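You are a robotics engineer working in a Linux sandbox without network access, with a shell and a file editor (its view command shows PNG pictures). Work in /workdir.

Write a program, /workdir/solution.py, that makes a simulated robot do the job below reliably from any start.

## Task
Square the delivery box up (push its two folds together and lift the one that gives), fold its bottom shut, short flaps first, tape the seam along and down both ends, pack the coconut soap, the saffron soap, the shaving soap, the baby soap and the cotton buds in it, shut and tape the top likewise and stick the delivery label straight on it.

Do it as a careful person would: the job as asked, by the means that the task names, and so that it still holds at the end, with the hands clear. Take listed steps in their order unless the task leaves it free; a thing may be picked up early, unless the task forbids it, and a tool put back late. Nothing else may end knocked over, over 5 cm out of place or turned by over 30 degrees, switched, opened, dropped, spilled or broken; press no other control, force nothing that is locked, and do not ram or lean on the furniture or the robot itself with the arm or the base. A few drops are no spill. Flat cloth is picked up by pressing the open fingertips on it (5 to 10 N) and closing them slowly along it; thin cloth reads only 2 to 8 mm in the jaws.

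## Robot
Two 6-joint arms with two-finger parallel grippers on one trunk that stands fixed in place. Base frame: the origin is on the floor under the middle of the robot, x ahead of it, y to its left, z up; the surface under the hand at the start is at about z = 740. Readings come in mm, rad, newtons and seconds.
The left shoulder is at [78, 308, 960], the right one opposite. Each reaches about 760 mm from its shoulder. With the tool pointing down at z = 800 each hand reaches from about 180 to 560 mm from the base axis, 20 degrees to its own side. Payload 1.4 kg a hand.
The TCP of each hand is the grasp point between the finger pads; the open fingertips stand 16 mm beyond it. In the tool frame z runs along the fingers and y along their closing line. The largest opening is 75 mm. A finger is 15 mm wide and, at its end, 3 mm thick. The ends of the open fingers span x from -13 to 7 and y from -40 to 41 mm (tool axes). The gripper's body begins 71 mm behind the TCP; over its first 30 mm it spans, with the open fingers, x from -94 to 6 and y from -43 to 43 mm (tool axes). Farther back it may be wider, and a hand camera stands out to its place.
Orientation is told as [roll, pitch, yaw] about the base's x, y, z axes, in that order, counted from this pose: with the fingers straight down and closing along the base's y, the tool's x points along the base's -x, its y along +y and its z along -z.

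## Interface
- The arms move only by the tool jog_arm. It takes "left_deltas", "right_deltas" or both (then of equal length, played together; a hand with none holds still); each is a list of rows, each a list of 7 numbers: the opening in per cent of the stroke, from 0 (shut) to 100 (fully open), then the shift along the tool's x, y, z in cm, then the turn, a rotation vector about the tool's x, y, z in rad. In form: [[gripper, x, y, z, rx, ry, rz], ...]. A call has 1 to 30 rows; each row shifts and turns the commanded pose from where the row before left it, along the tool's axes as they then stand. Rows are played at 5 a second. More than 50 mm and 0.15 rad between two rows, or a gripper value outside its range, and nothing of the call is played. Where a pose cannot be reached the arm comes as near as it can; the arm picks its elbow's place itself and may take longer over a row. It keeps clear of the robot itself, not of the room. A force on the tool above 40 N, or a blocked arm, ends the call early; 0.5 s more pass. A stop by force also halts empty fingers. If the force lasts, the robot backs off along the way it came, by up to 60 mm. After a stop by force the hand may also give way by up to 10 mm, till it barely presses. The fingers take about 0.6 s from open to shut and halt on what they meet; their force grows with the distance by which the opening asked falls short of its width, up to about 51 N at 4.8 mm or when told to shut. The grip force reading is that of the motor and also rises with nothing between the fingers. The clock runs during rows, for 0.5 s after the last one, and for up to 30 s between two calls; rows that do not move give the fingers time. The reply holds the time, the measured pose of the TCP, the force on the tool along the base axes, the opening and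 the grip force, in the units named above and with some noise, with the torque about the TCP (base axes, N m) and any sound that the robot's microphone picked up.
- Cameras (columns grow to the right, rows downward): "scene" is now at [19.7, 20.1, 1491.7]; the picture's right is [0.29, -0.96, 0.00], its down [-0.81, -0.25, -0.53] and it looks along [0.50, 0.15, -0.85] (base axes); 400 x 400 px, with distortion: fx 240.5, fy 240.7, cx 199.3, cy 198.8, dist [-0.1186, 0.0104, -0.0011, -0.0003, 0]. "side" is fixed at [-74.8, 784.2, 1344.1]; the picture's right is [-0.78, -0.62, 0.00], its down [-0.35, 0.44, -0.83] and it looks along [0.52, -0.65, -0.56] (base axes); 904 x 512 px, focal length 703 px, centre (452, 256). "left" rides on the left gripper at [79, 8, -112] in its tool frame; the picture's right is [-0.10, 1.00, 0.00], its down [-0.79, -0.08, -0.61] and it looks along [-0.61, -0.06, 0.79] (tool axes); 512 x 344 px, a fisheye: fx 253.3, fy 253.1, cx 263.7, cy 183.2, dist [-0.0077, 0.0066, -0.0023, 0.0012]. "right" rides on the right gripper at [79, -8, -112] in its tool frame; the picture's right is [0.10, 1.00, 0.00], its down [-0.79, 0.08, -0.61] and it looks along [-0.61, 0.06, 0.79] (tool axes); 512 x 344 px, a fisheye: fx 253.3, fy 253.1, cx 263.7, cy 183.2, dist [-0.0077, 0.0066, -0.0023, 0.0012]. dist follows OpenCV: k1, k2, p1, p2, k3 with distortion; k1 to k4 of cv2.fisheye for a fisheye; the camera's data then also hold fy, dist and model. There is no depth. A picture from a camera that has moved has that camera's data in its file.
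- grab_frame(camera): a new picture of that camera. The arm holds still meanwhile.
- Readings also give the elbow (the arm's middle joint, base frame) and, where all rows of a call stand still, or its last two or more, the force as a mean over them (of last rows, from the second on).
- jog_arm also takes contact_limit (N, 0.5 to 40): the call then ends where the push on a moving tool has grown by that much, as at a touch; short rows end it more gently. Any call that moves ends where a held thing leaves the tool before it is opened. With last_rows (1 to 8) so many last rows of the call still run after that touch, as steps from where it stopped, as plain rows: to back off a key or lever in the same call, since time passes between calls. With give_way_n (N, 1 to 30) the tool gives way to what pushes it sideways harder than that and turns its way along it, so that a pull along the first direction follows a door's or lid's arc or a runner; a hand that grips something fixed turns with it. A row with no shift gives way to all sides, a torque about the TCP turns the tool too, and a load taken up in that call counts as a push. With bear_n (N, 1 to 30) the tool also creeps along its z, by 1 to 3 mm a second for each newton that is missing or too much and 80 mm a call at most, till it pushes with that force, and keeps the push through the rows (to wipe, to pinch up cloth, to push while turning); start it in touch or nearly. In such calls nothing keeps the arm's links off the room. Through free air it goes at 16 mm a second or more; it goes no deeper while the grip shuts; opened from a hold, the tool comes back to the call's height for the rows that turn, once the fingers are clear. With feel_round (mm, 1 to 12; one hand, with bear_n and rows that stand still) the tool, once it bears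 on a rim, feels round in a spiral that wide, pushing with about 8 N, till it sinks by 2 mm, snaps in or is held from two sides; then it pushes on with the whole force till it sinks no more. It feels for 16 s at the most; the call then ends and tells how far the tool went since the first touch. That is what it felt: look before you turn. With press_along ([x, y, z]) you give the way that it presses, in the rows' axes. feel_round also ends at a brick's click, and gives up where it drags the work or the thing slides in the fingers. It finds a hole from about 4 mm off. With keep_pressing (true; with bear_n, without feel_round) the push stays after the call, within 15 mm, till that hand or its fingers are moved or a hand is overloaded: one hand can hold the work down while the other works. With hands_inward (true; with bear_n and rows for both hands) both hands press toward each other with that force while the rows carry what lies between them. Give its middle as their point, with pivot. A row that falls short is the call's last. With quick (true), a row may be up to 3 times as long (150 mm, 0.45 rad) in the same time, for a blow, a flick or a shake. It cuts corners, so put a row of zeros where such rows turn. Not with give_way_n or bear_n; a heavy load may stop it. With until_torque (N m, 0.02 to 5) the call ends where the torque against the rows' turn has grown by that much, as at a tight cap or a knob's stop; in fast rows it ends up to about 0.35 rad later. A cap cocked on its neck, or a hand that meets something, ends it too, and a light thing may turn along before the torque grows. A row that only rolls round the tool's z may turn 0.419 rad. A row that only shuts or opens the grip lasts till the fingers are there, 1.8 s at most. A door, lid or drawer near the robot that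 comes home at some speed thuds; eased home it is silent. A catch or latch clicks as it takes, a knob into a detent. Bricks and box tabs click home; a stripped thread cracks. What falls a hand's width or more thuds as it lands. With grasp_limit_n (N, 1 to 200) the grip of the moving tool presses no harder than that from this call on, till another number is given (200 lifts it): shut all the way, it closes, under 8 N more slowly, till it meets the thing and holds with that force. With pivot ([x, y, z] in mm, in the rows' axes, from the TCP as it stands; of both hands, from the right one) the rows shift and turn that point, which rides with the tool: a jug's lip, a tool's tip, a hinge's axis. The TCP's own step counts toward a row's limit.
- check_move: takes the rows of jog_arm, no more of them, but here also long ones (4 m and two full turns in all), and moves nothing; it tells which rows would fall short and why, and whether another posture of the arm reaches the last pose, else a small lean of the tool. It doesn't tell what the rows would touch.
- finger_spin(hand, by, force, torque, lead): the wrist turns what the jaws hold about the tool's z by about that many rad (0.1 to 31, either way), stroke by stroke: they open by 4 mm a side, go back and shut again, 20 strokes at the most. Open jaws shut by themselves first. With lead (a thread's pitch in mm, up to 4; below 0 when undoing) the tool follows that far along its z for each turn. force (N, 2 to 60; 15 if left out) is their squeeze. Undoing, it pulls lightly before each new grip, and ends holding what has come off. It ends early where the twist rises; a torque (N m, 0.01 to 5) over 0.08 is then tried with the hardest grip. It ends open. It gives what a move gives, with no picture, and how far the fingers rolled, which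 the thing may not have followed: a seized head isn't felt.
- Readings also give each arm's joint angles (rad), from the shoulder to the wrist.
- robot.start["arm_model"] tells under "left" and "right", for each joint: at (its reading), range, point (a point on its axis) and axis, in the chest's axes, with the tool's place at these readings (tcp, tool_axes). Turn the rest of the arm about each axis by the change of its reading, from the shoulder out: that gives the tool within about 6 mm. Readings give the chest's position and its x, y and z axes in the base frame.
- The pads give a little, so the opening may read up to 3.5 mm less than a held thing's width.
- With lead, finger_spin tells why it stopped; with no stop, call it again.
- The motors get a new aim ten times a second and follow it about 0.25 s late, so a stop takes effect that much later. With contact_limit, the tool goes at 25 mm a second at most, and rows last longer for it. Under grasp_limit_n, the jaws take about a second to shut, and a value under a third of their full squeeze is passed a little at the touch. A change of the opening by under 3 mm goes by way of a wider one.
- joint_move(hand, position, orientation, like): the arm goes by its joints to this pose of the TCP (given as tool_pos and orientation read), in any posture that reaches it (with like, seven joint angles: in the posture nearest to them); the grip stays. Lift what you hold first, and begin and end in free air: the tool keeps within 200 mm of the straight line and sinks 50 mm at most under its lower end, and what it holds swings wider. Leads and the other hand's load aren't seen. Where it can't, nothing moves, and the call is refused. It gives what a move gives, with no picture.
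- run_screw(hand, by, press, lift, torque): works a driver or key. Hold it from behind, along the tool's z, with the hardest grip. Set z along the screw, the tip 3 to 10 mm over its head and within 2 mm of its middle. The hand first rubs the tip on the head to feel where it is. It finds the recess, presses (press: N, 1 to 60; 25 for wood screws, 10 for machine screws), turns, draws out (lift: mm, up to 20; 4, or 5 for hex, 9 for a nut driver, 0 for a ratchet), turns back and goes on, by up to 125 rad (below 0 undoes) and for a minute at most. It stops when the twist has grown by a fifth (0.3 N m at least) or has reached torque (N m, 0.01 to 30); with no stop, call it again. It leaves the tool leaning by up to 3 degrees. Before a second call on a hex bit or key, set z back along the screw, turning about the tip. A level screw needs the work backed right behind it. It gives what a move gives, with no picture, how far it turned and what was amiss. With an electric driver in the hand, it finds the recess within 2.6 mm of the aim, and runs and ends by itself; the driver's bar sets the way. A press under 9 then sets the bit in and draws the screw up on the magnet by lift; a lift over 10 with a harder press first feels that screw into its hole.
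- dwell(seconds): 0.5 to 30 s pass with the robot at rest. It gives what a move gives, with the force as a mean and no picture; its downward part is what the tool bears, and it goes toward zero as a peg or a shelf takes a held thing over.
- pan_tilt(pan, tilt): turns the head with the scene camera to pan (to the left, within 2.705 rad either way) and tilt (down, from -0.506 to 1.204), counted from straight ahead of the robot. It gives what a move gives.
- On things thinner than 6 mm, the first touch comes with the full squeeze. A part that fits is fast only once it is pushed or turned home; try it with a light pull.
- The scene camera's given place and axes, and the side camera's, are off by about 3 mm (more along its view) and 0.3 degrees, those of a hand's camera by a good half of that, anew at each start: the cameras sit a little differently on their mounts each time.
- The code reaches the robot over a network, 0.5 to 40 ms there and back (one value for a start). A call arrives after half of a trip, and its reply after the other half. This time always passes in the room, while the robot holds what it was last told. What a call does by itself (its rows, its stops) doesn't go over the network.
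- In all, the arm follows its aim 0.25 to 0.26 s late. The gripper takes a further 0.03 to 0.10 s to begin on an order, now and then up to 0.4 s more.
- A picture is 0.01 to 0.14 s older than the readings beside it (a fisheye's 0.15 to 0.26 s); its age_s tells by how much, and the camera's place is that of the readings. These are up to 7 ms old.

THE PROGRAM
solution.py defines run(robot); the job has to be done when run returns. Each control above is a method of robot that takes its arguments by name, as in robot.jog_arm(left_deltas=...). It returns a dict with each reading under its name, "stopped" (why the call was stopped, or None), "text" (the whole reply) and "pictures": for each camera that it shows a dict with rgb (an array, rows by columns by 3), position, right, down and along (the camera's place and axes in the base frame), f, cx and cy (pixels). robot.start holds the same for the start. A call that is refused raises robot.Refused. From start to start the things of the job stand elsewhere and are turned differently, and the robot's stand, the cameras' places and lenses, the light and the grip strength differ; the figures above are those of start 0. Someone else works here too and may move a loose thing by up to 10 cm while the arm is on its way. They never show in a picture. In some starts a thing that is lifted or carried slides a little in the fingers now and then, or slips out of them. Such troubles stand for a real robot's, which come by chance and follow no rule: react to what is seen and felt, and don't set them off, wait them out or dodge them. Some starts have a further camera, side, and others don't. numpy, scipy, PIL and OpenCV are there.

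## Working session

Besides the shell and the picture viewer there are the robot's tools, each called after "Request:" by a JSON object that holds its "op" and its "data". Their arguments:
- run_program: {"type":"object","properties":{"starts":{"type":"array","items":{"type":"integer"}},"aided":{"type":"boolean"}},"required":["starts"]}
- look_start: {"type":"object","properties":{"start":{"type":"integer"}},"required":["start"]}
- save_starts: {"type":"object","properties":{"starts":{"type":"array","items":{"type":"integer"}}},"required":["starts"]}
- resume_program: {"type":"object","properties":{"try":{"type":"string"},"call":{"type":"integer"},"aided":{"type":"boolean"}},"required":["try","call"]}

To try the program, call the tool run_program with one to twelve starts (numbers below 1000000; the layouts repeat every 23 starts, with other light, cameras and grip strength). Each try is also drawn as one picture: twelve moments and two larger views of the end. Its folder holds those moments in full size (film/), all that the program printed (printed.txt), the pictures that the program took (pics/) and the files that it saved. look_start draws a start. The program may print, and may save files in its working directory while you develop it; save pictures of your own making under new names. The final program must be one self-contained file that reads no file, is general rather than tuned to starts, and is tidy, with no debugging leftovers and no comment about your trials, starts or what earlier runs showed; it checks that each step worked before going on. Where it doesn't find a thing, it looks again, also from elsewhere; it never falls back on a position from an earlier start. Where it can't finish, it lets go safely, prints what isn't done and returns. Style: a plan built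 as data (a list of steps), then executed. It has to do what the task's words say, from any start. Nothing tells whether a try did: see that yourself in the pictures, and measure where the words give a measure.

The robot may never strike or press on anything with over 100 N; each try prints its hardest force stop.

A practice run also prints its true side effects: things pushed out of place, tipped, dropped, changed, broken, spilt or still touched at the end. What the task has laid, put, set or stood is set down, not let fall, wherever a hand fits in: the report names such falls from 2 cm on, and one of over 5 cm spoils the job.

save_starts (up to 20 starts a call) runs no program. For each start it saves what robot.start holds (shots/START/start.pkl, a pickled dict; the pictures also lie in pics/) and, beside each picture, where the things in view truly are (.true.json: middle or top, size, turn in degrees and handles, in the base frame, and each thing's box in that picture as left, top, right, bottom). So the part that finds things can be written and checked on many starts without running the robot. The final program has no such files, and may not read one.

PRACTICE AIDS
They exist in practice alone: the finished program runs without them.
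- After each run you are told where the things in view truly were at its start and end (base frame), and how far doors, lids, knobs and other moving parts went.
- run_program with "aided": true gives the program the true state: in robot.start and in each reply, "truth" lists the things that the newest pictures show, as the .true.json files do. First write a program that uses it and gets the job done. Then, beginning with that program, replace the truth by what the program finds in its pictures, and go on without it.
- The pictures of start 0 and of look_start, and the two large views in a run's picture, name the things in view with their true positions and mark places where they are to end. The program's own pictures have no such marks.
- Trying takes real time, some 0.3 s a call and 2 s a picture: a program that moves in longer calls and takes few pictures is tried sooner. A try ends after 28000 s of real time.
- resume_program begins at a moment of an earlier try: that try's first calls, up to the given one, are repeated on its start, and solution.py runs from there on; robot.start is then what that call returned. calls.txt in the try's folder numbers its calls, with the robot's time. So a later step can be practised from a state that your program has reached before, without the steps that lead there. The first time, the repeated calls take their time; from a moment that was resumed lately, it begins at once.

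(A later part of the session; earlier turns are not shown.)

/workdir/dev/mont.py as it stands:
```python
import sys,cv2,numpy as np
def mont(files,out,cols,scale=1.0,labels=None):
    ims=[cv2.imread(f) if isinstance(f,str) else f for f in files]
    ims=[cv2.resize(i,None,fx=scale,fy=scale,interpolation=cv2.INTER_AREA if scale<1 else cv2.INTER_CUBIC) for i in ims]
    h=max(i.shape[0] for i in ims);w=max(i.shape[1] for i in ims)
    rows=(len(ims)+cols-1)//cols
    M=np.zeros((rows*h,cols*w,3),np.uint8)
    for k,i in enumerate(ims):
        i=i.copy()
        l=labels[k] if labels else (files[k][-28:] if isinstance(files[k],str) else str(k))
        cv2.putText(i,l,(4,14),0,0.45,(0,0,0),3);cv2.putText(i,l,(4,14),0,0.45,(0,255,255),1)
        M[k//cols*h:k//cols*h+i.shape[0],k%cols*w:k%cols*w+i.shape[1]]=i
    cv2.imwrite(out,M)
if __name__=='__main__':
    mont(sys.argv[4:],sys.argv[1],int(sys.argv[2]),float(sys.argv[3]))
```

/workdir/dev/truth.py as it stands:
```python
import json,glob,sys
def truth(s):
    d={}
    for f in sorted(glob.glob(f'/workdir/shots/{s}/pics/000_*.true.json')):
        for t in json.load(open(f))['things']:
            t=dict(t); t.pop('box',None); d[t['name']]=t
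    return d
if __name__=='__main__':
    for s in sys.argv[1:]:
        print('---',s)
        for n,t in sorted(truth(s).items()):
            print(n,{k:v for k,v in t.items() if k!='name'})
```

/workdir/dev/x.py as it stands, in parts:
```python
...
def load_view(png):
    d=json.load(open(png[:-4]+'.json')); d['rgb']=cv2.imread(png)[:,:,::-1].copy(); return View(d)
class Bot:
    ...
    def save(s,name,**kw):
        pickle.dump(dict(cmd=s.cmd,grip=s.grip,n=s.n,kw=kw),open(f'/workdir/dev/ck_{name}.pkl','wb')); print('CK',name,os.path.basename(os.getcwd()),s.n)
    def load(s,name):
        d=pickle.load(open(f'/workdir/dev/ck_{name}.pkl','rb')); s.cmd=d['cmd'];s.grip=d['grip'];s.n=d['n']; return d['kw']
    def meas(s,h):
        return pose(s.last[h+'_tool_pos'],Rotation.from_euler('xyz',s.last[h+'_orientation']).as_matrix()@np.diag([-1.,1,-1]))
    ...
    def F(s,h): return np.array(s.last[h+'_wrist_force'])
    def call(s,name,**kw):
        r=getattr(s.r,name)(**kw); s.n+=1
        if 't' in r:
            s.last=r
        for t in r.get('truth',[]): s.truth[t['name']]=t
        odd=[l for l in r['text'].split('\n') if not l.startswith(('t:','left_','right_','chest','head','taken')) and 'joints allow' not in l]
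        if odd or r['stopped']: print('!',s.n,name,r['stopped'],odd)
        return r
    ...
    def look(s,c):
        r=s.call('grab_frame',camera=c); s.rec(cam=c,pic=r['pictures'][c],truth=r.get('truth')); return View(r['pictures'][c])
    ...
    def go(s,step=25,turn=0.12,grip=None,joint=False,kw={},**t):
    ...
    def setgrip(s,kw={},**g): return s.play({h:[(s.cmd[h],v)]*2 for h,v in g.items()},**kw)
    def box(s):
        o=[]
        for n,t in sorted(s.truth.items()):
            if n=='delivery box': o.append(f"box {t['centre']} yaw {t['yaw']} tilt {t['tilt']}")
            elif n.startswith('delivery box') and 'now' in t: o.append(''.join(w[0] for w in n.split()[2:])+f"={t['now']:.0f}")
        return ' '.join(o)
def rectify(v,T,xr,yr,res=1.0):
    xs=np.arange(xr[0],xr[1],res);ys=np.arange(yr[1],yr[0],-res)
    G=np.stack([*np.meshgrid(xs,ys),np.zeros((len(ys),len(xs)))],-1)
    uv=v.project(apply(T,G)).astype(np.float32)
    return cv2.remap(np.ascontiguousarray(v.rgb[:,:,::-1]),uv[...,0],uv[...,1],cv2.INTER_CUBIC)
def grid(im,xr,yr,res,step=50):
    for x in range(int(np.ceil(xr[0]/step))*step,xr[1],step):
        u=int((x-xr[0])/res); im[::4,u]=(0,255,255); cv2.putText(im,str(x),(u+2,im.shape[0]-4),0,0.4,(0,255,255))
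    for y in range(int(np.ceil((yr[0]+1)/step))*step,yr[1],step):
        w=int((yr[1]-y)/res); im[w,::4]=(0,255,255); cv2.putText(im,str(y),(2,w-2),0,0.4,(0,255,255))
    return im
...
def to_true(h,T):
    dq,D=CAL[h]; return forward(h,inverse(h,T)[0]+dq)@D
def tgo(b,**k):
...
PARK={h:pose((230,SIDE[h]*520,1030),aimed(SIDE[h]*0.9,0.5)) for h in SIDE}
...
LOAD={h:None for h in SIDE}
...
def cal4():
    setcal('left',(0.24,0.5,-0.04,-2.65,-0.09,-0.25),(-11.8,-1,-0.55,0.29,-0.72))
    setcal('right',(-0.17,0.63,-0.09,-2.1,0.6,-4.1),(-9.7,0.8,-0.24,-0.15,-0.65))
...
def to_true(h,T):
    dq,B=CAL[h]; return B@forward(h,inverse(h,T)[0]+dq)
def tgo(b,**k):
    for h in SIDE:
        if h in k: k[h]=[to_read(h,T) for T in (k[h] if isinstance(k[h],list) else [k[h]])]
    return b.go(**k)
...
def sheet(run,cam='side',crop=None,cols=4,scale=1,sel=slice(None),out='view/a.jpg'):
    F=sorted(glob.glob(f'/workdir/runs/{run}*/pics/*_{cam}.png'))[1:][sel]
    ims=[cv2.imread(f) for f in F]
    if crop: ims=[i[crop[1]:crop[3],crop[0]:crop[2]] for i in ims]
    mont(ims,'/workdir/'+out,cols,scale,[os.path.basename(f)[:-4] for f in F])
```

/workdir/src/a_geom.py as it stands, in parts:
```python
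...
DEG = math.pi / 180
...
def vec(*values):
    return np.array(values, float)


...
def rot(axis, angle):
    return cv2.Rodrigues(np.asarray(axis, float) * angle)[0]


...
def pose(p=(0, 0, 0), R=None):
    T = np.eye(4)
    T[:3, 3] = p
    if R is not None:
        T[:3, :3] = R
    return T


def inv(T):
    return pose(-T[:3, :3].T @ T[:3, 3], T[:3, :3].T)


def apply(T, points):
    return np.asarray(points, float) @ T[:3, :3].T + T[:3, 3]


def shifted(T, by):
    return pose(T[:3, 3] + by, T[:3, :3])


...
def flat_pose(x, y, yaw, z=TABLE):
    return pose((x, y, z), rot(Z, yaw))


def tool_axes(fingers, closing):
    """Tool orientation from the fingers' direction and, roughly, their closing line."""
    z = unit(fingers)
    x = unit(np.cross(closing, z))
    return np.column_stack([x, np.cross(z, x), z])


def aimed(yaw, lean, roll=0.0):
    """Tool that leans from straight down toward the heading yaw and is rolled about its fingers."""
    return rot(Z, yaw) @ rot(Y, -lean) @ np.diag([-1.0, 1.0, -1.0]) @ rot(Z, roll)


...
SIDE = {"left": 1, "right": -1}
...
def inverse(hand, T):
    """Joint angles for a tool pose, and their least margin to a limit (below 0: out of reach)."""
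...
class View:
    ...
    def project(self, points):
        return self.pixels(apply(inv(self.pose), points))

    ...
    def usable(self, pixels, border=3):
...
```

View /workdir/start0/pics/000_side.png

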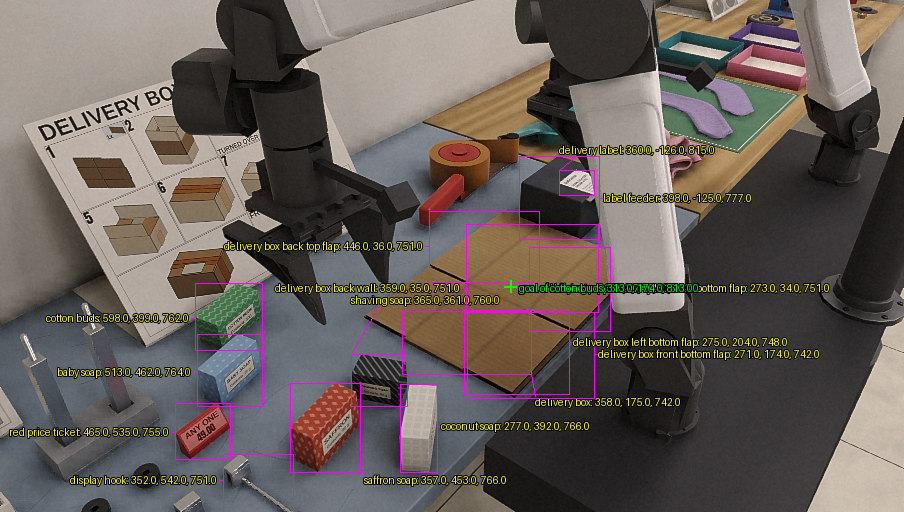

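```bash
cd /workdir && python3 dev/truth.py 4 && python3 -c "
import pickle,numpy as np
np.set_printoptions(precision=0,suppress=True)
L=pickle.load(open('dev/layouts.pkl','rb'))
print(type(L)); 
for i,l in enumerate(L if isinstance(L,list) else L.values()): print(i,l) if i<2 else None
"; ls shots/4/pics; cat dev/cal1.py
```

```text
--- 4
baby soap {'centre': [582.0, 207.0, 764.0], 'size': [70.0, 28.0, 48.0], 'yaw': 98.0, 'tilt': 0, 'foot_top_z': [740.0, 788.0]}
coconut soap {'centre': [316.0, 441.0, 766.0], 'size': [76.0, 30.0, 52.0], 'yaw': 145.0, 'tilt': 0, 'foot_top_z': [740.0, 792.0]}
cotton buds {'centre': [578.0, 395.0, 762.0], 'size': [80.0, 36.0, 44.0], 'yaw': -89.0, 'tilt': 0, 'foot_top_z': [740.0, 784.0]}
delivery box {'centre': [410.0, 200.0, 742.0], 'size': [200.0, 101.0, 4.0], 'yaw': -90.0, 'tilt': 0, 'foot_top_z': [740.0, 743.0]}
delivery box back bottom flap {'centre': [324.0, 60.0, 751.0], 'handles': [[296.0, 28.0, 751.0]], 'moves': 'turns', 'axis': [0.0, -1.0, 0.0], 'pivot': [359.0, 60.0, 751.0], 'now': 0.0, 'shut_open': [90.0, 0.0]}
delivery box back top flap {'centre': [496.0, 60.0, 751.0], 'handles': [[524.0, 60.0, 751.0]], 'moves': 'turns', 'axis': [0.0, 1.0, 0.0], 'pivot': [461.0, 60.0, 751.0], 'now': 0.0, 'shut_open': [90.0, 0.0]}
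delivery box back wall {'centre': [410.0, 60.0, 751.0], 'moves': 'turns', 'axis': [-1.0, 0.0, 0.0], 'pivot': [410.0, -40.0, 749.0], 'now': 178.0, 'shut_open': [90.0, 0.0]}
delivery box front bottom flap {'centre': [324.0, 200.0, 742.0], 'handles': [[296.0, 232.0, 742.0]], 'moves': 'turns', 'axis': [0.0, 1.0, 0.0], 'pivot': [359.0, 200.0, 742.0], 'now': 0.0, 'shut_open': [90.0, 0.0]}
delivery box inside {'top': [365.0, 200.0, 813.0], 'size': [188.0, 128.0], 'yaw': -90.0}
delivery box left bottom flap {'centre': [328.0, 230.0, 748.0], 'handles': [[300.0, 208.0, 749.0]], 'moves': 'turns', 'axis': [0.0, -1.0, 0.03], 'pivot': [363.0, 230.0, 748.0], 'now': 0.0, 'shut_open': [90.0, 0.0]}
delivery box left wall {'centre': [410.0, 230.0, 748.0], 'moves': 'turns', 'axis': [-1.0, 0.0, 0.0], 'pivot': [410.0, 160.0, 749.0], 'now': 2.0, 'shut_open': [90.0, 0.0]}
delivery label {'centre': [313.0, -135.0, 815.0], 'size': [58.0, 90.0, 0.0], 'yaw': -90.0, 'tilt': 0, 'foot_top_z': [814.0, 816.0]}
display hook {'centre': [352.0, 542.0, 751.0], 'size': [22.0, 99.0, 24.0], 'yaw': -87.0, 'tilt': 0, 'foot_top_z': [739.0, 763.0]}
label feeder {'centre': [351.0, -135.0, 777.0], 'size': [120.0, 118.0, 75.0], 'yaw': -90.0, 'tilt': 0, 'foot_top_z': [740.0, 815.0]}
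saffron soap {'centre': [543.0, 493.0, 766.0], 'size': [76.0, 30.0, 52.0], 'yaw': 148.0, 'tilt': 0, 'foot_top_z': [740.0, 792.0]}
shaving soap {'centre': [514.0, 339.0, 760.0], 'size': [56.0, 34.0, 40.0], 'yaw': 90.0, 'tilt': 0, 'foot_top_z': [740.0, 780.0]}
<class 'dict'>
0 {'box': (np.float64(359.2148147326475), np.float64(104.79601962873038), -89.0), 'gun': (np.int64(616), np.int64(-100), -70), 'feeder': (np.float64(397.97685142672566), np.float64(-124.67381912530496), -88.0), 'goods': {'coconut soap': (277.0, 392.0, -56.0), 'saffron soap': (357.0, 453.0, -81.0), 'shaving soap': (365.0, 361.0, 25.0), 'baby soap': (513.0, 462.0, 101.0), 'cotton buds': (598.0, 399.0, 103.0)}}
1 {'box': (np.float64(427.100079111265), np.float64(79.6712980195596), -103.0), 'gun': (np.int64(662), np.int64(-122), -66), 'feeder': (np.float64(459.7918320239944), np.float64(-203.02791839582918), -84.0), 'goods': {'coconut soap': (384.0, 319.0, 113.0), 'saffron soap': (418.0, 403.0, -161.0), 'shaving soap': (573.0, 329.0, 111.0), 'baby soap': (315.0, 277.0, 85.0), 'cotton buds': (610.0, 434.0, -81.0)}}
000_left.json
000_left.png
000_left.true.json
000_right.json
000_right.png
000_right.true.json
000_scene.json
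000_scene.png
000_scene.true.json
000_side.json
000_side.png
000_side.true.json
import sys; sys.path.insert(0,'/workdir/dev')
from x import *
from b_model import *
def cardness(v):
    f=cv2.GaussianBlur(v.rgb.astype(np.float32),(0,0),0.7)+12
    a=np.log(f[...,0]/f[...,2]); r=np.log(f[...,0]/f[...,1])
    return (np.clip((a-0.15)/0.3,0,1)*np.clip((0.6-r)/0.15,0,1)).astype(np.float32)
def D(p): return pose(p[:3],rot(p[3:]/300,1))
def locate(v,blocks):
    P=cardness(v); img=v.rgb.astype(np.float32)
    o=Outline(v,blocks); o.keep(o.outer)
    ri=v.local_rays(o.pixels-4*o.normals); ro=v.local_rays(o.pixels+4*o.normals)
    g=np.arange(-7,7.1,0.8)*DEG; W=np.array([(a,b,c) for a in g for b in g for c in np.arange(-6,6.1,2)*DEG])
    Rs=Rotation.from_rotvec(W).as_matrix(); Pb=cv2.GaussianBlur(P,(0,0),2)
    sc=(sample(Pb,v.pixels(ri@Rs))-sample(Pb,v.pixels(ro@Rs))).mean(1)
    v.pose=v.pose@pose(R=Rs[sc.argmax()])
    for R in (10,6,3,2.5):
        o=Outline(v,blocks); o.keep(o.outer); s=np.arange(-R-3,R+3.01,0.25)
        px=o.pixels[:,None]+s[:,None]*o.normals[:,None]
        I=sample(img,px); c=I[...,0]-I[...,2]*1.0
        gr=-ndimage.gaussian_filter1d(c,3,axis=1,order=1)[:,12:-12]*sample(P,px)[:,:-24]*v.usable(px)[:,24:]
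        k=gr.argmax(1); ok=gr.max(1)>1.5; tgt=o.pixels+s[12:-12][k][:,None]*o.normals
        pts=apply(inv(v.pose),o.points(blocks))
        f=lambda p:((v.pixels(apply(inv(D(p)),pts))-tgt)*o.normals).sum(1)[ok]
        r=least_squares(f,np.zeros(6),loss='cauchy',f_scale=R/5); v.pose=v.pose@D(r.x)
    H=r.jac.T@r.jac
    return o,tgt[ok],np.median(abs(r.fun)),H
if __name__=='__main__':
  out={};ims=[]
  for run,c in (('004_start4',(410,130)),('004_start8',(460,-70))):
    L=[e for e in pickle.load(open(f'runs/{run}/log.pkl','rb')) if 'cam' in e]
    T=flat_pose(*c,-90*DEG,746.3)@pose(R=rot(X,-90*DEG))@pose(R=rot(Z,np.pi))@pose(R=rot(Y,np.pi))
    T=pose(T[:3,3],np.column_stack([-Y,Z,-X]))
    blocks=list(carton(T,FLAT).values())
    for h in SIDE:
        E=[e for e in L if e['cam']==h]
        m=np.percentile([e['pic']['rgb'].mean(2) for e in E],85,axis=0)<75
        m=cv2.dilate(m.astype(np.uint8),np.ones((9,9)))>0
        for e in E:
            v=View(e['pic']); v.hidden=m; P0=v.pose.copy()
            o,tgt,res,H=locate(v,blocks)
            l=e['last']; M=pose(l[h+'_tool_pos'],Rotation.from_euler('xyz',l[h+'_orientation']).as_matrix()@np.diag([-1.,1,-1]))
            Tt=v.pose@inv(P0)@M; q=joints_from_reading(h,l[h+'_joint angles']); sd=np.sqrt(np.diag(np.linalg.pinv(H)))[3:].max()*0.4/300/DEG
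            if run[-1]=='4' and sd<0.2: print(h,len(tgt),round(res,2),round(sd,2),Tt[:3,3]-M[:3,3],(inverse(h,Tt)[0]-inverse(h,M)[0])/DEG,q)
            out.setdefault((run,h),[]).append(dict(q=inverse(h,M)[0],M=M,P0=P0,P=v.pose,H=H,res=res,sd=sd,last=l))
            im=v.rgb[:,:,::-1].copy()
            for p in o.pixels: cv2.circle(im,(int(p[0]+.5),int(p[1]+.5)),1,(0,255,0),-1)
            ims.append(im)
  pickle.dump(out,open('dev/cal1.pkl','wb')); mont(ims[20:26],'view/a.jpg',3)
```

```bash
cd /workdir && cat dev/exp_held.py; ls runs/005_start4/pics | grep png | tail -30; tail -30 runs/005_start4/calls.txt | cut -c1-150
```

```text
import sys; sys.path.insert(0,'/workdir/dev')
from x import *
def run(robot):
    b=Bot(robot); rng=np.random.default_rng(1)
    CAL['left']=(vec(0.03,-1.3,2.6,-3.9,-0.04,-0.4)*DEG,pose((1,0,-4)))
    CAL['right']=(vec(0.6,-0.5,1.6,-2.56,0.15,-3.4)*DEG,pose((1,0,-3)))
    b.go(joint=True,step=40,**PARK)
    b.call('pan_tilt',pan=0.1,tilt=0.9)
    G=pose((316,441,768),aimed(0,0,0)); G[:3,:3]=aimed(-35*DEG,0)
    tgo(b,joint=True,left=shifted(G,Z*100)); tgo(b,left=G,step=12); b.setgrip(left=0); b.look('scene')
    print(b.last['left_finger_gap'],b.truth['coconut soap'])
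    tgo(b,left=shifted(G,Z*180))
    def tour(h,n,name,ok):
        k=0
        while k<n:
            q0=inverse(h,b.cmd[h])[0]
            q=rng.uniform([-1,-0.6,0.6,-1.2,-1.3,-1.8],[1,1.1,2.4,1.4,1.3,1.8])
            if not all(ok(forward(h,q0+u*(q-q0))) for u in np.linspace(0.1,1,10)): continue
            k+=1
            b.go(joint=True,step=30,turn=0.1,**{h:forward(h,q)}); r=b.call('dwell',seconds=0.5)
            t=[t for t in r['truth'] if t['name']==name]
            if not t or k%6==0: b.look(h); t=[t for t in b.log[-1]['truth'] if t['name']==name]
            if t: b.rec(held=t[0],hand=h)
    tour('left',50,'coconut soap',lambda T:900<T[2,3]<1250 and 250<T[0,3]<560 and -100<T[1,3]<600 and apply(T,[79,0,-112])[2]>900 and apply(T,[79,0,-112])[0]>200)
    tgo(b,joint=True,left=shifted(G,Z*180)); tgo(b,left=G,step=12); b.setgrip(left=100); tgo(b,left=shifted(G,Z*150))
    b.go(joint=True,step=40,**PARK)
    gun=flat_pose(606,-75,-75*DEG,769)
    G=gun@pose((-62,-17.5,-7),tool_axes((0,0,-1),(0,-1,0)))
    print(inverse('right',G),inverse('right',G@pose(R=rot(Z,np.pi))))
    b.setgrip(right=70)
    tgo(b,joint=True,right=pose((480,-60,900),G[:3,:3]));tgo(b,right=shifted(G,Z*70)); b.look('right'); tgo(b,right=G,step=8); b.look('right'); b.setgrip(right=0); b.look('right'); b.look('side')
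    print(b.last['right_finger_gap'],b.last['right_finger_force'],b.truth.get('red tape gun'))
    tgo(b,right=[shifted(G,Z*60),pose((460,-100,920),G[:3,:3])],step=10); b.look('right'); b.look('side')
    print(b.last['right_finger_gap'],b.truth.get('red tape gun'),b.F('right'),b.last['right_wrist_torque'])
    b.save('gun',G=G)
    H=inv(G)@gun
    def ok(T):
        P=np.vstack([apply(T@H,[[150,-50,0],[38,60,0],[-150,-17,0]]),apply(T,[[0,0,0],[79,0,-112]])])
        return P[:,2].min()>860 and P[:,2].max()<1300 and P[:,0].min()>230 and P[:,0].max()<600 and abs(P[:,1]).max()<400
    tour('right',40,'red tape gun',ok)
000_left.png
000_right.png
000_scene.png
000_side.png
008_scene.png
027_left.png
045_left.png
063_left.png
081_left.png
097_left.png
113_left.png
128_left.png
147_left.png
164_right.png
166_right.png
168_right.png
169_side.png
171_right.png
172_side.png
188_right.png
205_right.png
219_right.png
233_right.png
249_right.png
265_right.png
200 488.4 s jog_arm
201 489.4 s dwell
202 493.1 s jog_arm
203 494.1 s dwell
204 496.3 s jog_arm
205 497.3 s dwell
206 497.3 s grab_frame
207 500.1 s jog_arm
208 501.1 s dwell
209 506.9 s jog_arm
210 507.9 s dwell
211 514.6 s jog_arm
212 517.1 s jog_arm
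213 518.1 s dwell
214 523.9 s jog_arm
215 524.9 s dwell
216 531.4 s jog_arm
217 533.9 s jog_arm
218 535.0 s dwell
219 538.3 s jog_arm
220 539.3 s dwell
221 539.3 s grab_frame
222 541.3 s jog_arm
223 542.3 s dwell
224 546.3 s jog_arm
225 547.3 s dwell
226 552.0 s jog_arm
227 553.1 s dwell
228 555.8 s jog_arm
229 556.8 s dwell
```

```bash
cd /workdir && P=runs/005_start4/pics; python3 dev/mont.py view/a.jpg 3 1.2 $P/164_right.png $P/171_right.png $P/188_right.png $P/205_right.png $P/219_right.png $P/249_right.png; python3 -c "
import cv2
from dev.mont import mont
a=cv2.imread('runs/005_start4/pics/172_side.png');b=cv2.imread('runs/005_start4/pics/169_side.png')
mont([a[:300,350:750],b[:300,350:750]],'view/b.jpg',2,2)"
```

```text
(no output)
```

View /workdir/view/a.jpg

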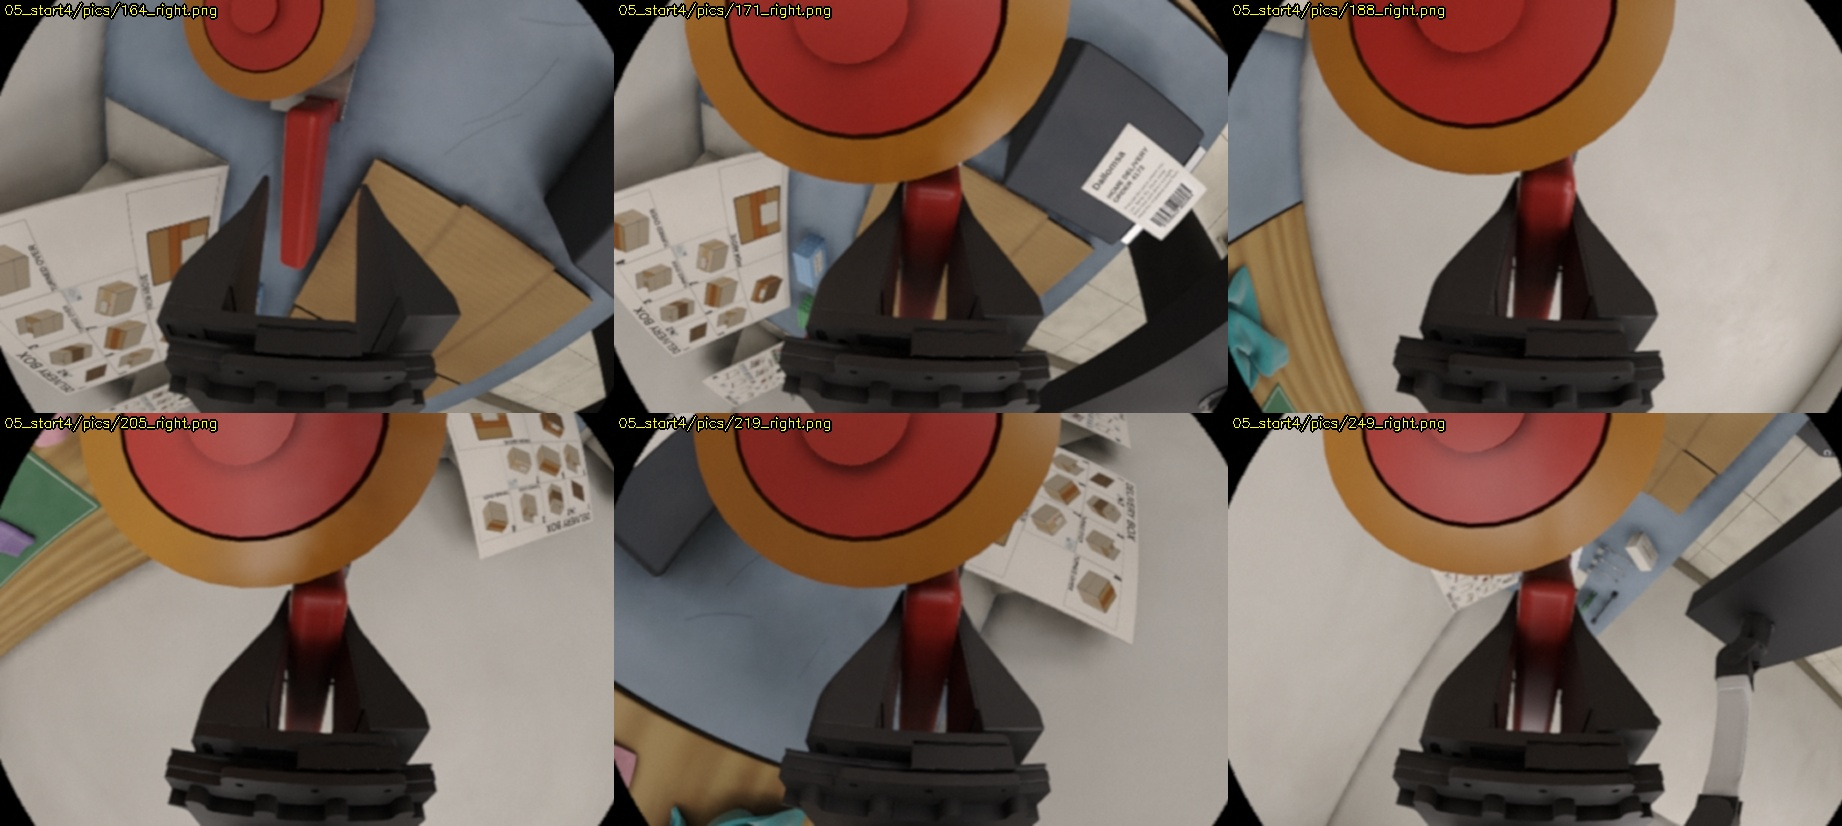

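```bash
cd /workdir && cat > /tmp/g.py <<'E'
import sys; sys.path.insert(0,'/workdir/dev')
from x import *
from truth import truth
best=[]
for run,g in (('003_start0',(616,-100,-70)),('004_start4',(606,-75,-75)),('005_start4',(606,-75,-75))):
    T=flat_pose(g[0],g[1],g[2]*DEG,769)
    for f in sorted(glob.glob(f'runs/{run}/pics/*t.png')):
        if run.startswith('005') and int(os.path.basename(f)[:3])>164: continue
        v=load_view(f); p=apply(T,[135,-40,25]); px=v.project(p)
        if v.usable(px,30): best.append((np.linalg.norm(p-v.pose[:3,3]),f,T,apply(inv(T),v.pose[:3,3])))
best.sort(key=lambda b:b[0]); ims=[]
for d,f,T,e in best[:6]:
    print(round(d),f,e); ims.append(grid(rectify(load_view(f),shifted(T,Z*25),(-40,200),(-100,90),0.4),(-40,200),(-100,90),0.4))
mont(ims,'view/a.jpg',3)
E
python3 /tmp/g.py
```

```text
342 runs/004_start4/pics/158_right.png [  64.39 -304.85  229.2 ]
343 runs/003_start0/pics/016_right.png [ -26.07 -249.11  243.4 ]
393 runs/004_start4/pics/127_right.png [ -97.33 -294.86  213.  ]
401 runs/004_start4/pics/117_right.png [-163.91 -241.2   200.4 ]
415 runs/004_start4/pics/164_right.png [ -94.   -301.34  252.8 ]
419 runs/004_start4/pics/131_right.png [ 100.32 -390.99  250.8 ]
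```

View /workdir/view/a.jpg

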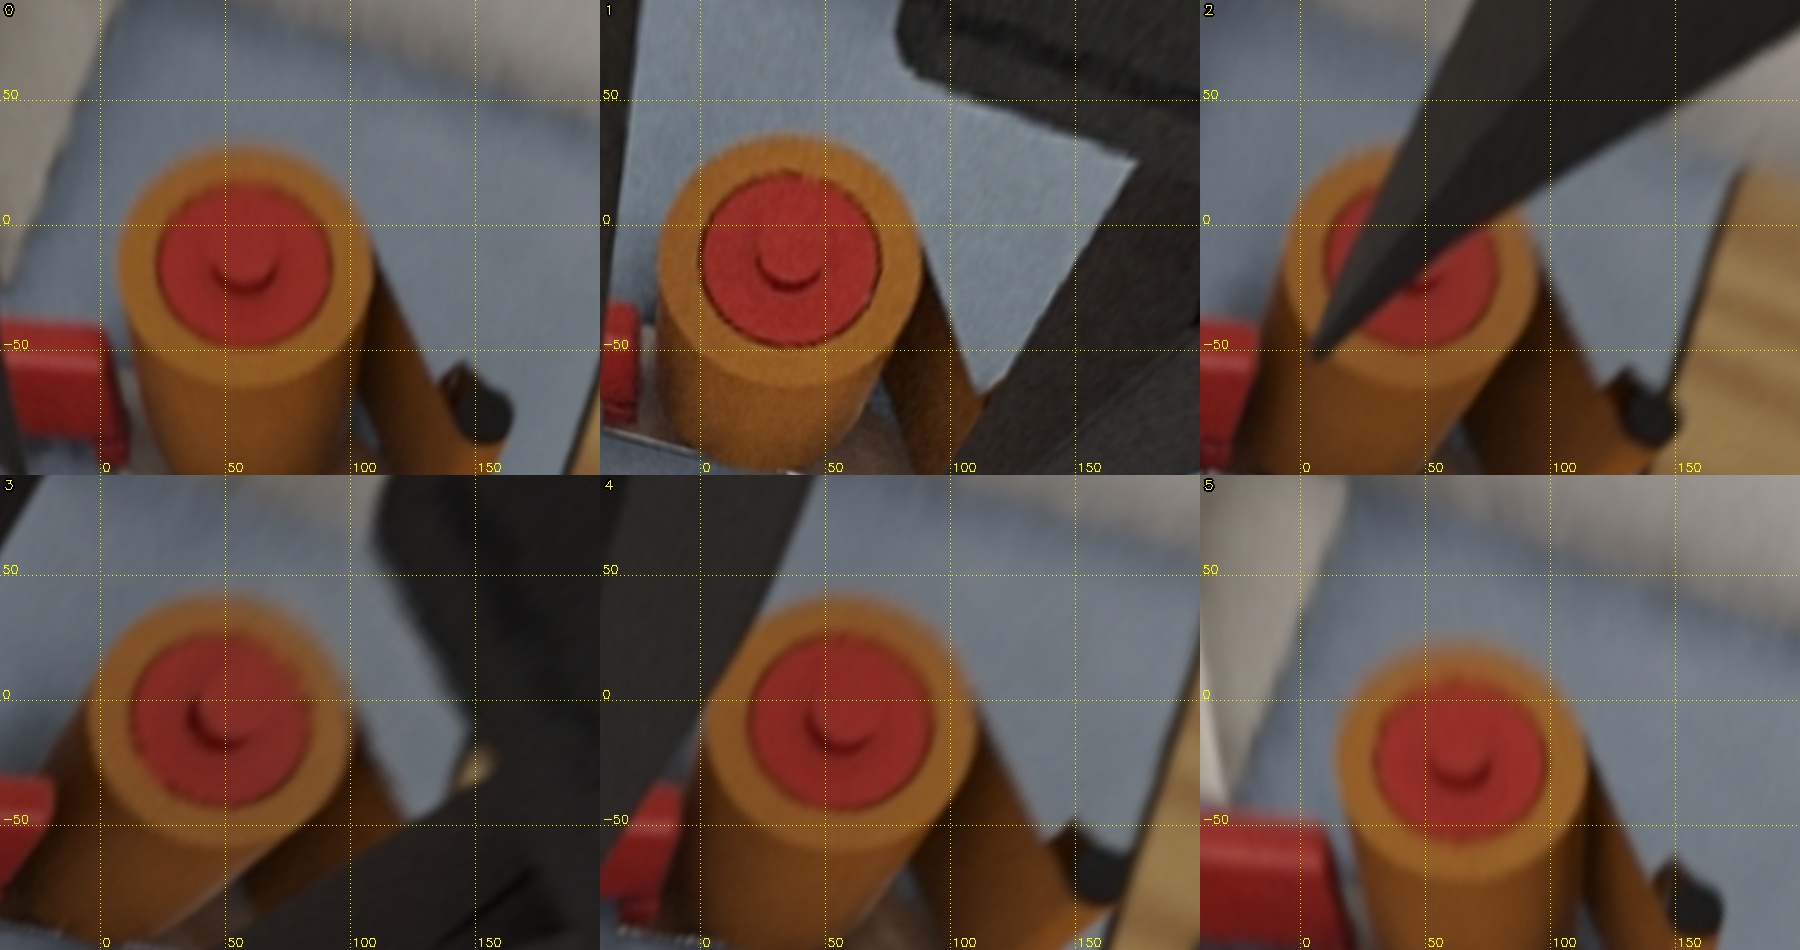

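```bash
cd /workdir && cat > solution.py <<'E'
import sys; sys.path.insert(0,'/workdir/dev')
from x import *
CAMT={h:pose((79,8*SIDE[h],-112),Rotation.from_matrix(np.column_stack([(-0.1*SIDE[h],1,0),(-0.79,-0.08*SIDE[h],-0.61),(-0.61,-0.06*SIDE[h],0.79)])).as_matrix()) for h in SIDE}
GG=pose((-48,-17.5,-5),tool_axes((0,0,-1),(0,-1,0)))
def gunat(p,pitch,yaw=0):
    R=rot(Z,yaw*DEG)@rot(Y,pitch*DEG)@np.column_stack([X,Z,-Y])
    return pose(p,R)@pose((-141,50,0))@GG
def run(robot):
    b=Bot(robot); cal4()
    b.go(joint=True,step=40,**PARK); b.call('pan_tilt',pan=0.1,tilt=0.9)
    gun=flat_pose(606,-75,-75*DEG,769); G=gun@GG
    G=G@pose(R=rot(X,18*DEG)); print(inverse('right',G))
    b.setgrip(right=50)
    tgo(b,joint=True,right=pose((480,-60,900),G[:3,:3]));tgo(b,right=G@pose((0,0,-50))); tgo(b,right=G,step=8); b.setgrip(right=0)
    LOAD['right']=(3.86,vec(81,-21,-3))
    tgo(b,right=[shifted(G,Z*60),pose((460,-100,960),G[:3,:3])],step=12)
    tgo(b,joint=True,right=gunat((450,100,860),60)); b.look('side'); b.look('scene'); print(b.truth.get('red tape gun'), apply(to_true('right',b.meas('right'))@inv(GG),[0,0,0]))
    b.save('gun2')
    for yaw,lean,roll,d in ((-90,60,0,150),(-60,70,90,150),(-60,70,-90,150),(-45,30,0,150)):
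        R=aimed(yaw*DEG,lean*DEG,roll*DEG); C=pose(R=R)@CAMT['left']
        T=pose(vec(450,100,870)-R@vec(60,0,70),R)
        print(inverse('left',T))
        if inverse('left',T)[1]>0.03: tgo(b,joint=True,left=T@pose((0,0,-40)));tgo(b,left=T); b.look('left');tgo(b,left=T@pose((0,0,-40)))
if __name__=='__main__':
    gun=flat_pose(606,-75,-75*DEG,769); G=gun@GG
    for s in (1,-1): print(s,inverse('right',G@pose(R=rot(X,s*18*DEG))))
    for p in range(0,181,20): print(p,inverse('right',gunat((450,100,860),p)),inverse('right',gunat((400,100,765),p))[1])
    for yaw,lean,roll,d in ((-90,60,0,150),(-60,70,90,150),(-60,70,-90,150),(-45,30,0,150),(-90,90,90,0),(-90,90,-90,0),(-90,90,0,0)):
        R=aimed(yaw*DEG,lean*DEG,roll*DEG); print(inverse('left',pose(vec(450,100,870)-R@vec(60,0,70),R)))
E
python3 solution.py
```

```text
1 (array([ 0.58,  1.28,  0.7 ,  0.86, -0.1 , -1.27]), np.float64(0.10641349615842557))
-1 (array([ 0.53,  1.52,  0.24,  1.69,  0.08, -1.32]), np.float64(-1.3163470803566235))
0 (array([ 0.99,  0.8 ,  2.57, -1.8 ,  0.58, -1.57]), np.float64(-0.2637059223769589)) -0.6222277087330721
20 (array([ 0.92,  0.41,  2.56, -1.4 ,  0.65, -1.22]), np.float64(0.13234773217127738)) -0.38066278791499575
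40 (array([ 0.8 ,  0.24,  2.37, -1.04,  0.77, -0.87]), np.float64(0.4918389508908356)) -0.013256734205522536
60 (array([ 0.67,  0.3 ,  2.08, -0.8 ,  0.9 , -0.52]), np.float64(0.63363279053311)) 0.28824256194505193
80 (array([ 0.56,  0.49,  1.72, -0.64,  1.01, -0.17]), np.float64(0.5232431497121677)) 0.4826246261403522
100 (array([ 0.48,  0.77,  1.31, -0.51,  1.09,  0.17]), np.float64(0.44068428758125866)) 0.48882462615202615
120 (array([ 0.42,  1.14,  0.76, -0.33,  1.15,  0.52]), np.float64(0.14341461464884162)) 0.4218531126668654
140 (array([ 0.38,  1.52,  0.24, -0.19,  1.19,  0.87]), np.float64(-0.2921205444567988)) 0.12468730429803088
160 (array([ 0.37,  1.66,  0.24, -0.33,  1.2 ,  1.22]), np.float64(-0.5944436644950065)) -0.30699973957421206
180 (array([ 0.37,  1.8 ,  0.24, -0.47,  1.2 ,  1.57]), np.float64(-0.7503910539855906)) -0.6052092154842534
(array([-0.12,  0.43,  1.58,  0.93, -1.03,  1.33]), np.float64(0.5002980663379626))
(array([-0.31,  0.11,  2.94, -1.02, -0.69,  1.87]), np.float64(0.11610765152830238))
(array([ 0.12,  0.51,  2.14, -0.34, -1.04, -0.9 ]), np.float64(0.49184715955914915))
(array([-0.45,  0.41,  1.45,  0.79, -0.16,  0.29]), np.float64(0.7474332326645421))
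(array([ 0.13,  1.04,  1.87,  1.8 , -1.44, -1.57]), np.float64(-0.2694530866150855))
(array([ 0.07,  1.73,  0.24,  2.74, -1.5 ,  1.57]), np.float64(-1.2040289928056176))
(array([ 0.09,  1.02,  1.3 ,  2.39, -1.48,  3.14]), np.float64(-1.0825926535897925))
```

```bash
cd /workdir && python3 - <<'E'
s=open('solution.py').read()
head=s[s.index('CAMT='):s.index('def run')]
open('dev/x.py','a').write(head)
s=s.replace(head,'')
s=s[:s.index('    for yaw,lean')]
s+='''    def lookat(p,yaw,lean,roll):
        R=aimed(yaw*DEG,lean*DEG,roll*DEG); T=pose(vec(*p)-R@vec(60,0,70),R)
        tgo(b,joint=True,left=T); b.look('left')
    lookat((450,100,870),-90,60,0);lookat((450,110,870),-60,70,-90);lookat((450,110,870),-110,60,30)
    tgo(b,right=gunat((450,100,860),30,60)); b.look('side');lookat((450,110,870),-100,60,0)
    b.go(joint=True,step=40,left=PARK['left'])
    tgo(b,right=gunat((480,100,790),60)); b.save('gun3')
    def st():
        b.look('side'); print(b.n,apply(to_true('right',b.meas('right'))@inv(GG),[141,-50,0]),b.F('right'),b.box()[:40],[t for n,t in b.truth.items() if 'tape' in n])
    st()
    tgo(b,step=5,right=[gunat((480,100,768),60),(gunat((480,100,765),60),-Z*6,vec(189,32,0))]); st()
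    for x in (450,420,390):
        tgo(b,step=5,right=[(gunat((x,100,765),60),-Z*6,vec(189,32,0))]); st()
    b.save('gun4')
'''
open('solution.py','w').write(s)
E
```

```text
(no output)
```

Request:
{"op": "run_program", "data": {"starts": [4], "aided": true}}

```text
start 4: the program ran to its end; ended at 60 s after 33 calls; force stops 0; side effects: order gun is still touched; picture: runs/011_start4/film.png
truly, at the start (base frame, mm): delivery box middle [410.0, 200.0, 742.0], turned -90.0 degrees; coconut soap middle [316.0, 441.0, 766.0], turned 145.0 degrees; delivery box inside top [365.0, 200.0, 813.0], turned -90.0 degrees; saffron soap middle [543.0, 493.0, 766.0], turned 148.0 degrees; shaving soap middle [514.0, 339.0, 760.0], turned 90.0 degrees; baby soap middle [582.0, 207.0, 764.0], turned 98.0 degrees; cotton buds middle [578.0, 395.0, 762.0], turned -89.0 degrees; delivery label middle [313.0, -135.0, 815.0], turned -90.0 degrees; delivery box back bottom flap middle [324.0, 60.0, 751.0], turned to 0.0 degrees (shut 90.0, open 0.0); label feeder middle [351.0, -135.0, 777.0], turned -90.0 degrees; delivery box back wall middle [410.0, 60.0, 751.0], turned to 178.0 degrees (shut 90.0, open 0.0); delivery box front bottom flap middle [324.0, 200.0, 742.0], turned to 0.0 degrees (shut 90.0, open 0.0); delivery box left bottom flap middle [328.0, 230.0, 748.0], turned to 0.0 degrees (shut 90.0, open 0.0); delivery box back top flap middle [496.0, 60.0, 751.0], turned to 0.0 degrees (shut 90.0, open 0.0); delivery box left wall middle [410.0, 230.0, 748.0], turned to 2.0 degrees (shut 90.0, open 0.0); display hook middle [352.0, 542.0, 751.0], turned -87.0 degrees
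truly, at the end (base frame, mm): delivery box middle [410.0, 200.0, 742.0], turned -90.0 degrees; coconut soap middle [316.0, 441.0, 766.0], turned 145.0 degrees; delivery box inside top [365.0, 200.0, 814.0], turned -90.0 degrees; saffron soap middle [543.0, 493.0, 766.0], turned 148.0 degrees; shaving soap middle [514.0, 339.0, 760.0], turned 90.0 degrees; baby soap middle [582.0, 207.0, 764.0], turned 98.0 degrees; cotton buds middle [578.0, 395.0, 762.0], turned -89.0 degrees; delivery label middle [313.0, -135.0, 815.0], turned -90.0 degrees; red tape gun middle [385.0, 107.0, 911.0], turned 1.0 degrees; delivery box back bottom flap middle [324.0, 60.0, 750.0], turned to 0.0 degrees (shut 90.0, open 0.0); delivery box back wall middle [410.0, 60.0, 750.0], turned to 178.0 degrees (shut 90.0, open 0.0); delivery box front bottom flap middle [324.0, 200.0, 742.0], turned to -0.0 degrees (shut 90.0, open 0.0); delivery box left bottom flap middle [328.0, 230.0, 748.0], turned to 0.0 degrees (shut 90.0, open 0.0); delivery box left wall middle [410.0, 230.0, 748.0], turned to 2.0 degrees (shut 90.0, open 0.0); delivery box back top flap middle [496.0, 60.0, 750.0], turned to 0.5 degrees (shut 90.0, open 0.0); delivery box front top flap middle [496.0, 200.0, 742.0], turned to 0.0 degrees (shut 90.0, open 0.0)
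truly, parts that move: delivery box back bottom flap turns from 90 (shut) to 0 (open) degrees: 0 at the start, 0 to 0 on the way, 0 at the end; delivery box back wall turns from 90 (shut) to 0 (open) degrees: 178 at the start, 178 to 178 on the way, 178 at the end; delivery box front bottom flap turns from 90 (shut) to 0 (open) degrees: 0 at the start, 0 to 0 on the way, -0 at the end; delivery box left bottom flap turns from 90 (shut) to 0 (open) degrees: 0 at the start, 0 to 0 on the way, 0 at the end; delivery box back top flap turns from 90 (shut) to 0 (open) degrees: 0 at the start, 0 to 0.5 on the way, 0.5 at the end; delivery box left wall turns from 90 (shut) to 0 (open) degrees: 2 at the start, 2 to 2 on the way, 2 at the end; delivery box front top flap turns from 90 (shut) to 0 (open) degrees: 0 at the start, 0 to 0 on the way, 0 at the end; delivery box left top flap turns from 90 (shut) to 0 (open) degrees: 0 at the start, 0 to 0 on the way, 0 at the end
(array([ 0.58,  1.28,  0.7 ,  0.86, -0.1 , -1.27]), np.float64(0.10641349615842557))
UNREACH true right [ 0.57  1.4   0.24  1.21 -0.08 -1.28] -0.043676570101010836
UNREACHABLE right [ 0.57  1.35  0.25  1.22 -0.15 -1.22] -0.029918687758929537
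{'name': 'red tape gun', 'centre': [426.0, 102.0, 995.0], 'size': [307.0, 125.0, 58.0], 'yaw': -1.0, 'tilt': 89, 'foot_top_z': [830.0, 1160.0], 'handles': [[366.0, 103.0, 1069.0]]} [423.95  99.92 999.36]
CK gun2 011_start4 12
UNREACH true left [-0.05  0.72  1.22  1.69 -0.98  2.65] -0.5916907158953744
UNREACHABLE left [-0.05  0.71  1.22  1.74 -0.98  2.66] -0.5960540390253604
! 17 jog_arm None ['left hand out of reach, approached as far as the arm can: row 20 (row 20: joint 6 at its end (1 is at the shoulder); short by 8.0 mm and 0.105 rad)']
UNREACH true right [0.34 1.5  0.24 2.99 0.86 2.08] -1.4571855819255985
UNREACHABLE right [0.34 1.46 0.25 3.06 0.85 2.11] -1.5231737892673378
! 19 jog_arm None ['right hand out of reach, approached as far as the arm can: row 4 (row 4: joint 4 at its end (1 is at the shoulder); short by 10.0 mm and 0.07 rad)']
CK gun3 011_start4 24
25 [510.75 110.17 830.63] [-2.  -2.6 -6.4] box [410.0, 200.0, 742.0] yaw -90.0 tilt [{'name': 'red tape gun', 'centre': [466.0, 103.0, 968.0], 'size': [307.0, 125.0, 58.0], 'yaw': 5.0, 'tilt': 94, 'foot_top_z': [806.0, 1131.0], 'handles': [[397.0, 99.0, 1033.0]]}]
27 [489.99 100.14 767.06] [-3.1 -1.9  0.4] box [410.0, 200.0, 742.0] yaw -90.0 tilt [{'name': 'red tape gun', 'centre': [463.0, 103.0, 912.0], 'size': [307.0, 125.0, 58.0], 'yaw': 0.0, 'tilt': 91, 'foot_top_z': [747.0, 1077.0], 'handles': [[403.0, 103.0, 985.0]]}]
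29 [468.47 103.68 767.9 ] [ 6.4  2.9 -5.9] box [410.0, 200.0, 742.0] yaw -90.0 tilt [{'name': 'red tape gun', 'centre': [440.0, 104.0, 912.0], 'size': [307.0, 125.0, 58.0], 'yaw': 0.0, 'tilt': 91, 'foot_top_z': [747.0, 1076.0], 'handles': [[377.0, 105.0, 983.0]]}]
31 [443.75 103.71 767.31] [ 3.8  1.3 -2. ] box [410.0, 200.0, 743.0] yaw -90.0 tilt [{'name': 'red tape gun', 'centre': [413.0, 104.0, 911.0], 'size': [307.0, 125.0, 58.0], 'yaw': 1.0, 'tilt': 91, 'foot_top_z': [747.0, 1075.0], 'handles': [[349.0, 104.0, 982.0]]}]
33 [417.16 106.52 766.94] [ 1.6  1.4 -1.4] box [410.0, 200.0, 742.0] yaw -90.0 tilt [{'name': 'red tape gun', 'centre': [385.0, 107.0, 911.0], 'size': [307.0, 125.0, 58.0], 'yaw': 1.0, 'tilt': 91, 'foot_top_z': [747.0, 1074.0], 'handles': [[320.0, 107.0, 980.0]]}]
CK gun4 011_start4 33
```

```bash
cd /workdir && ls runs/011_start4/pics | grep png | tr '\n' ' '; python3 - <<'E'
import sys; sys.path.insert(0,'dev')
from x import *
sheet('011','left',cols=2,scale=1.5)
sheet('011','side',crop=(330,120,630,380),cols=3,scale=2,sel=slice(-6,None),out='view/b.jpg')
E
```

```text
000_left.png 000_right.png 000_scene.png 000_side.png 015_side.png 016_scene.png 019_left.png 021_left.png 024_left.png 026_side.png 028_left.png 032_side.png 035_side.png 037_side.png 039_side.png 042_side.png 
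```

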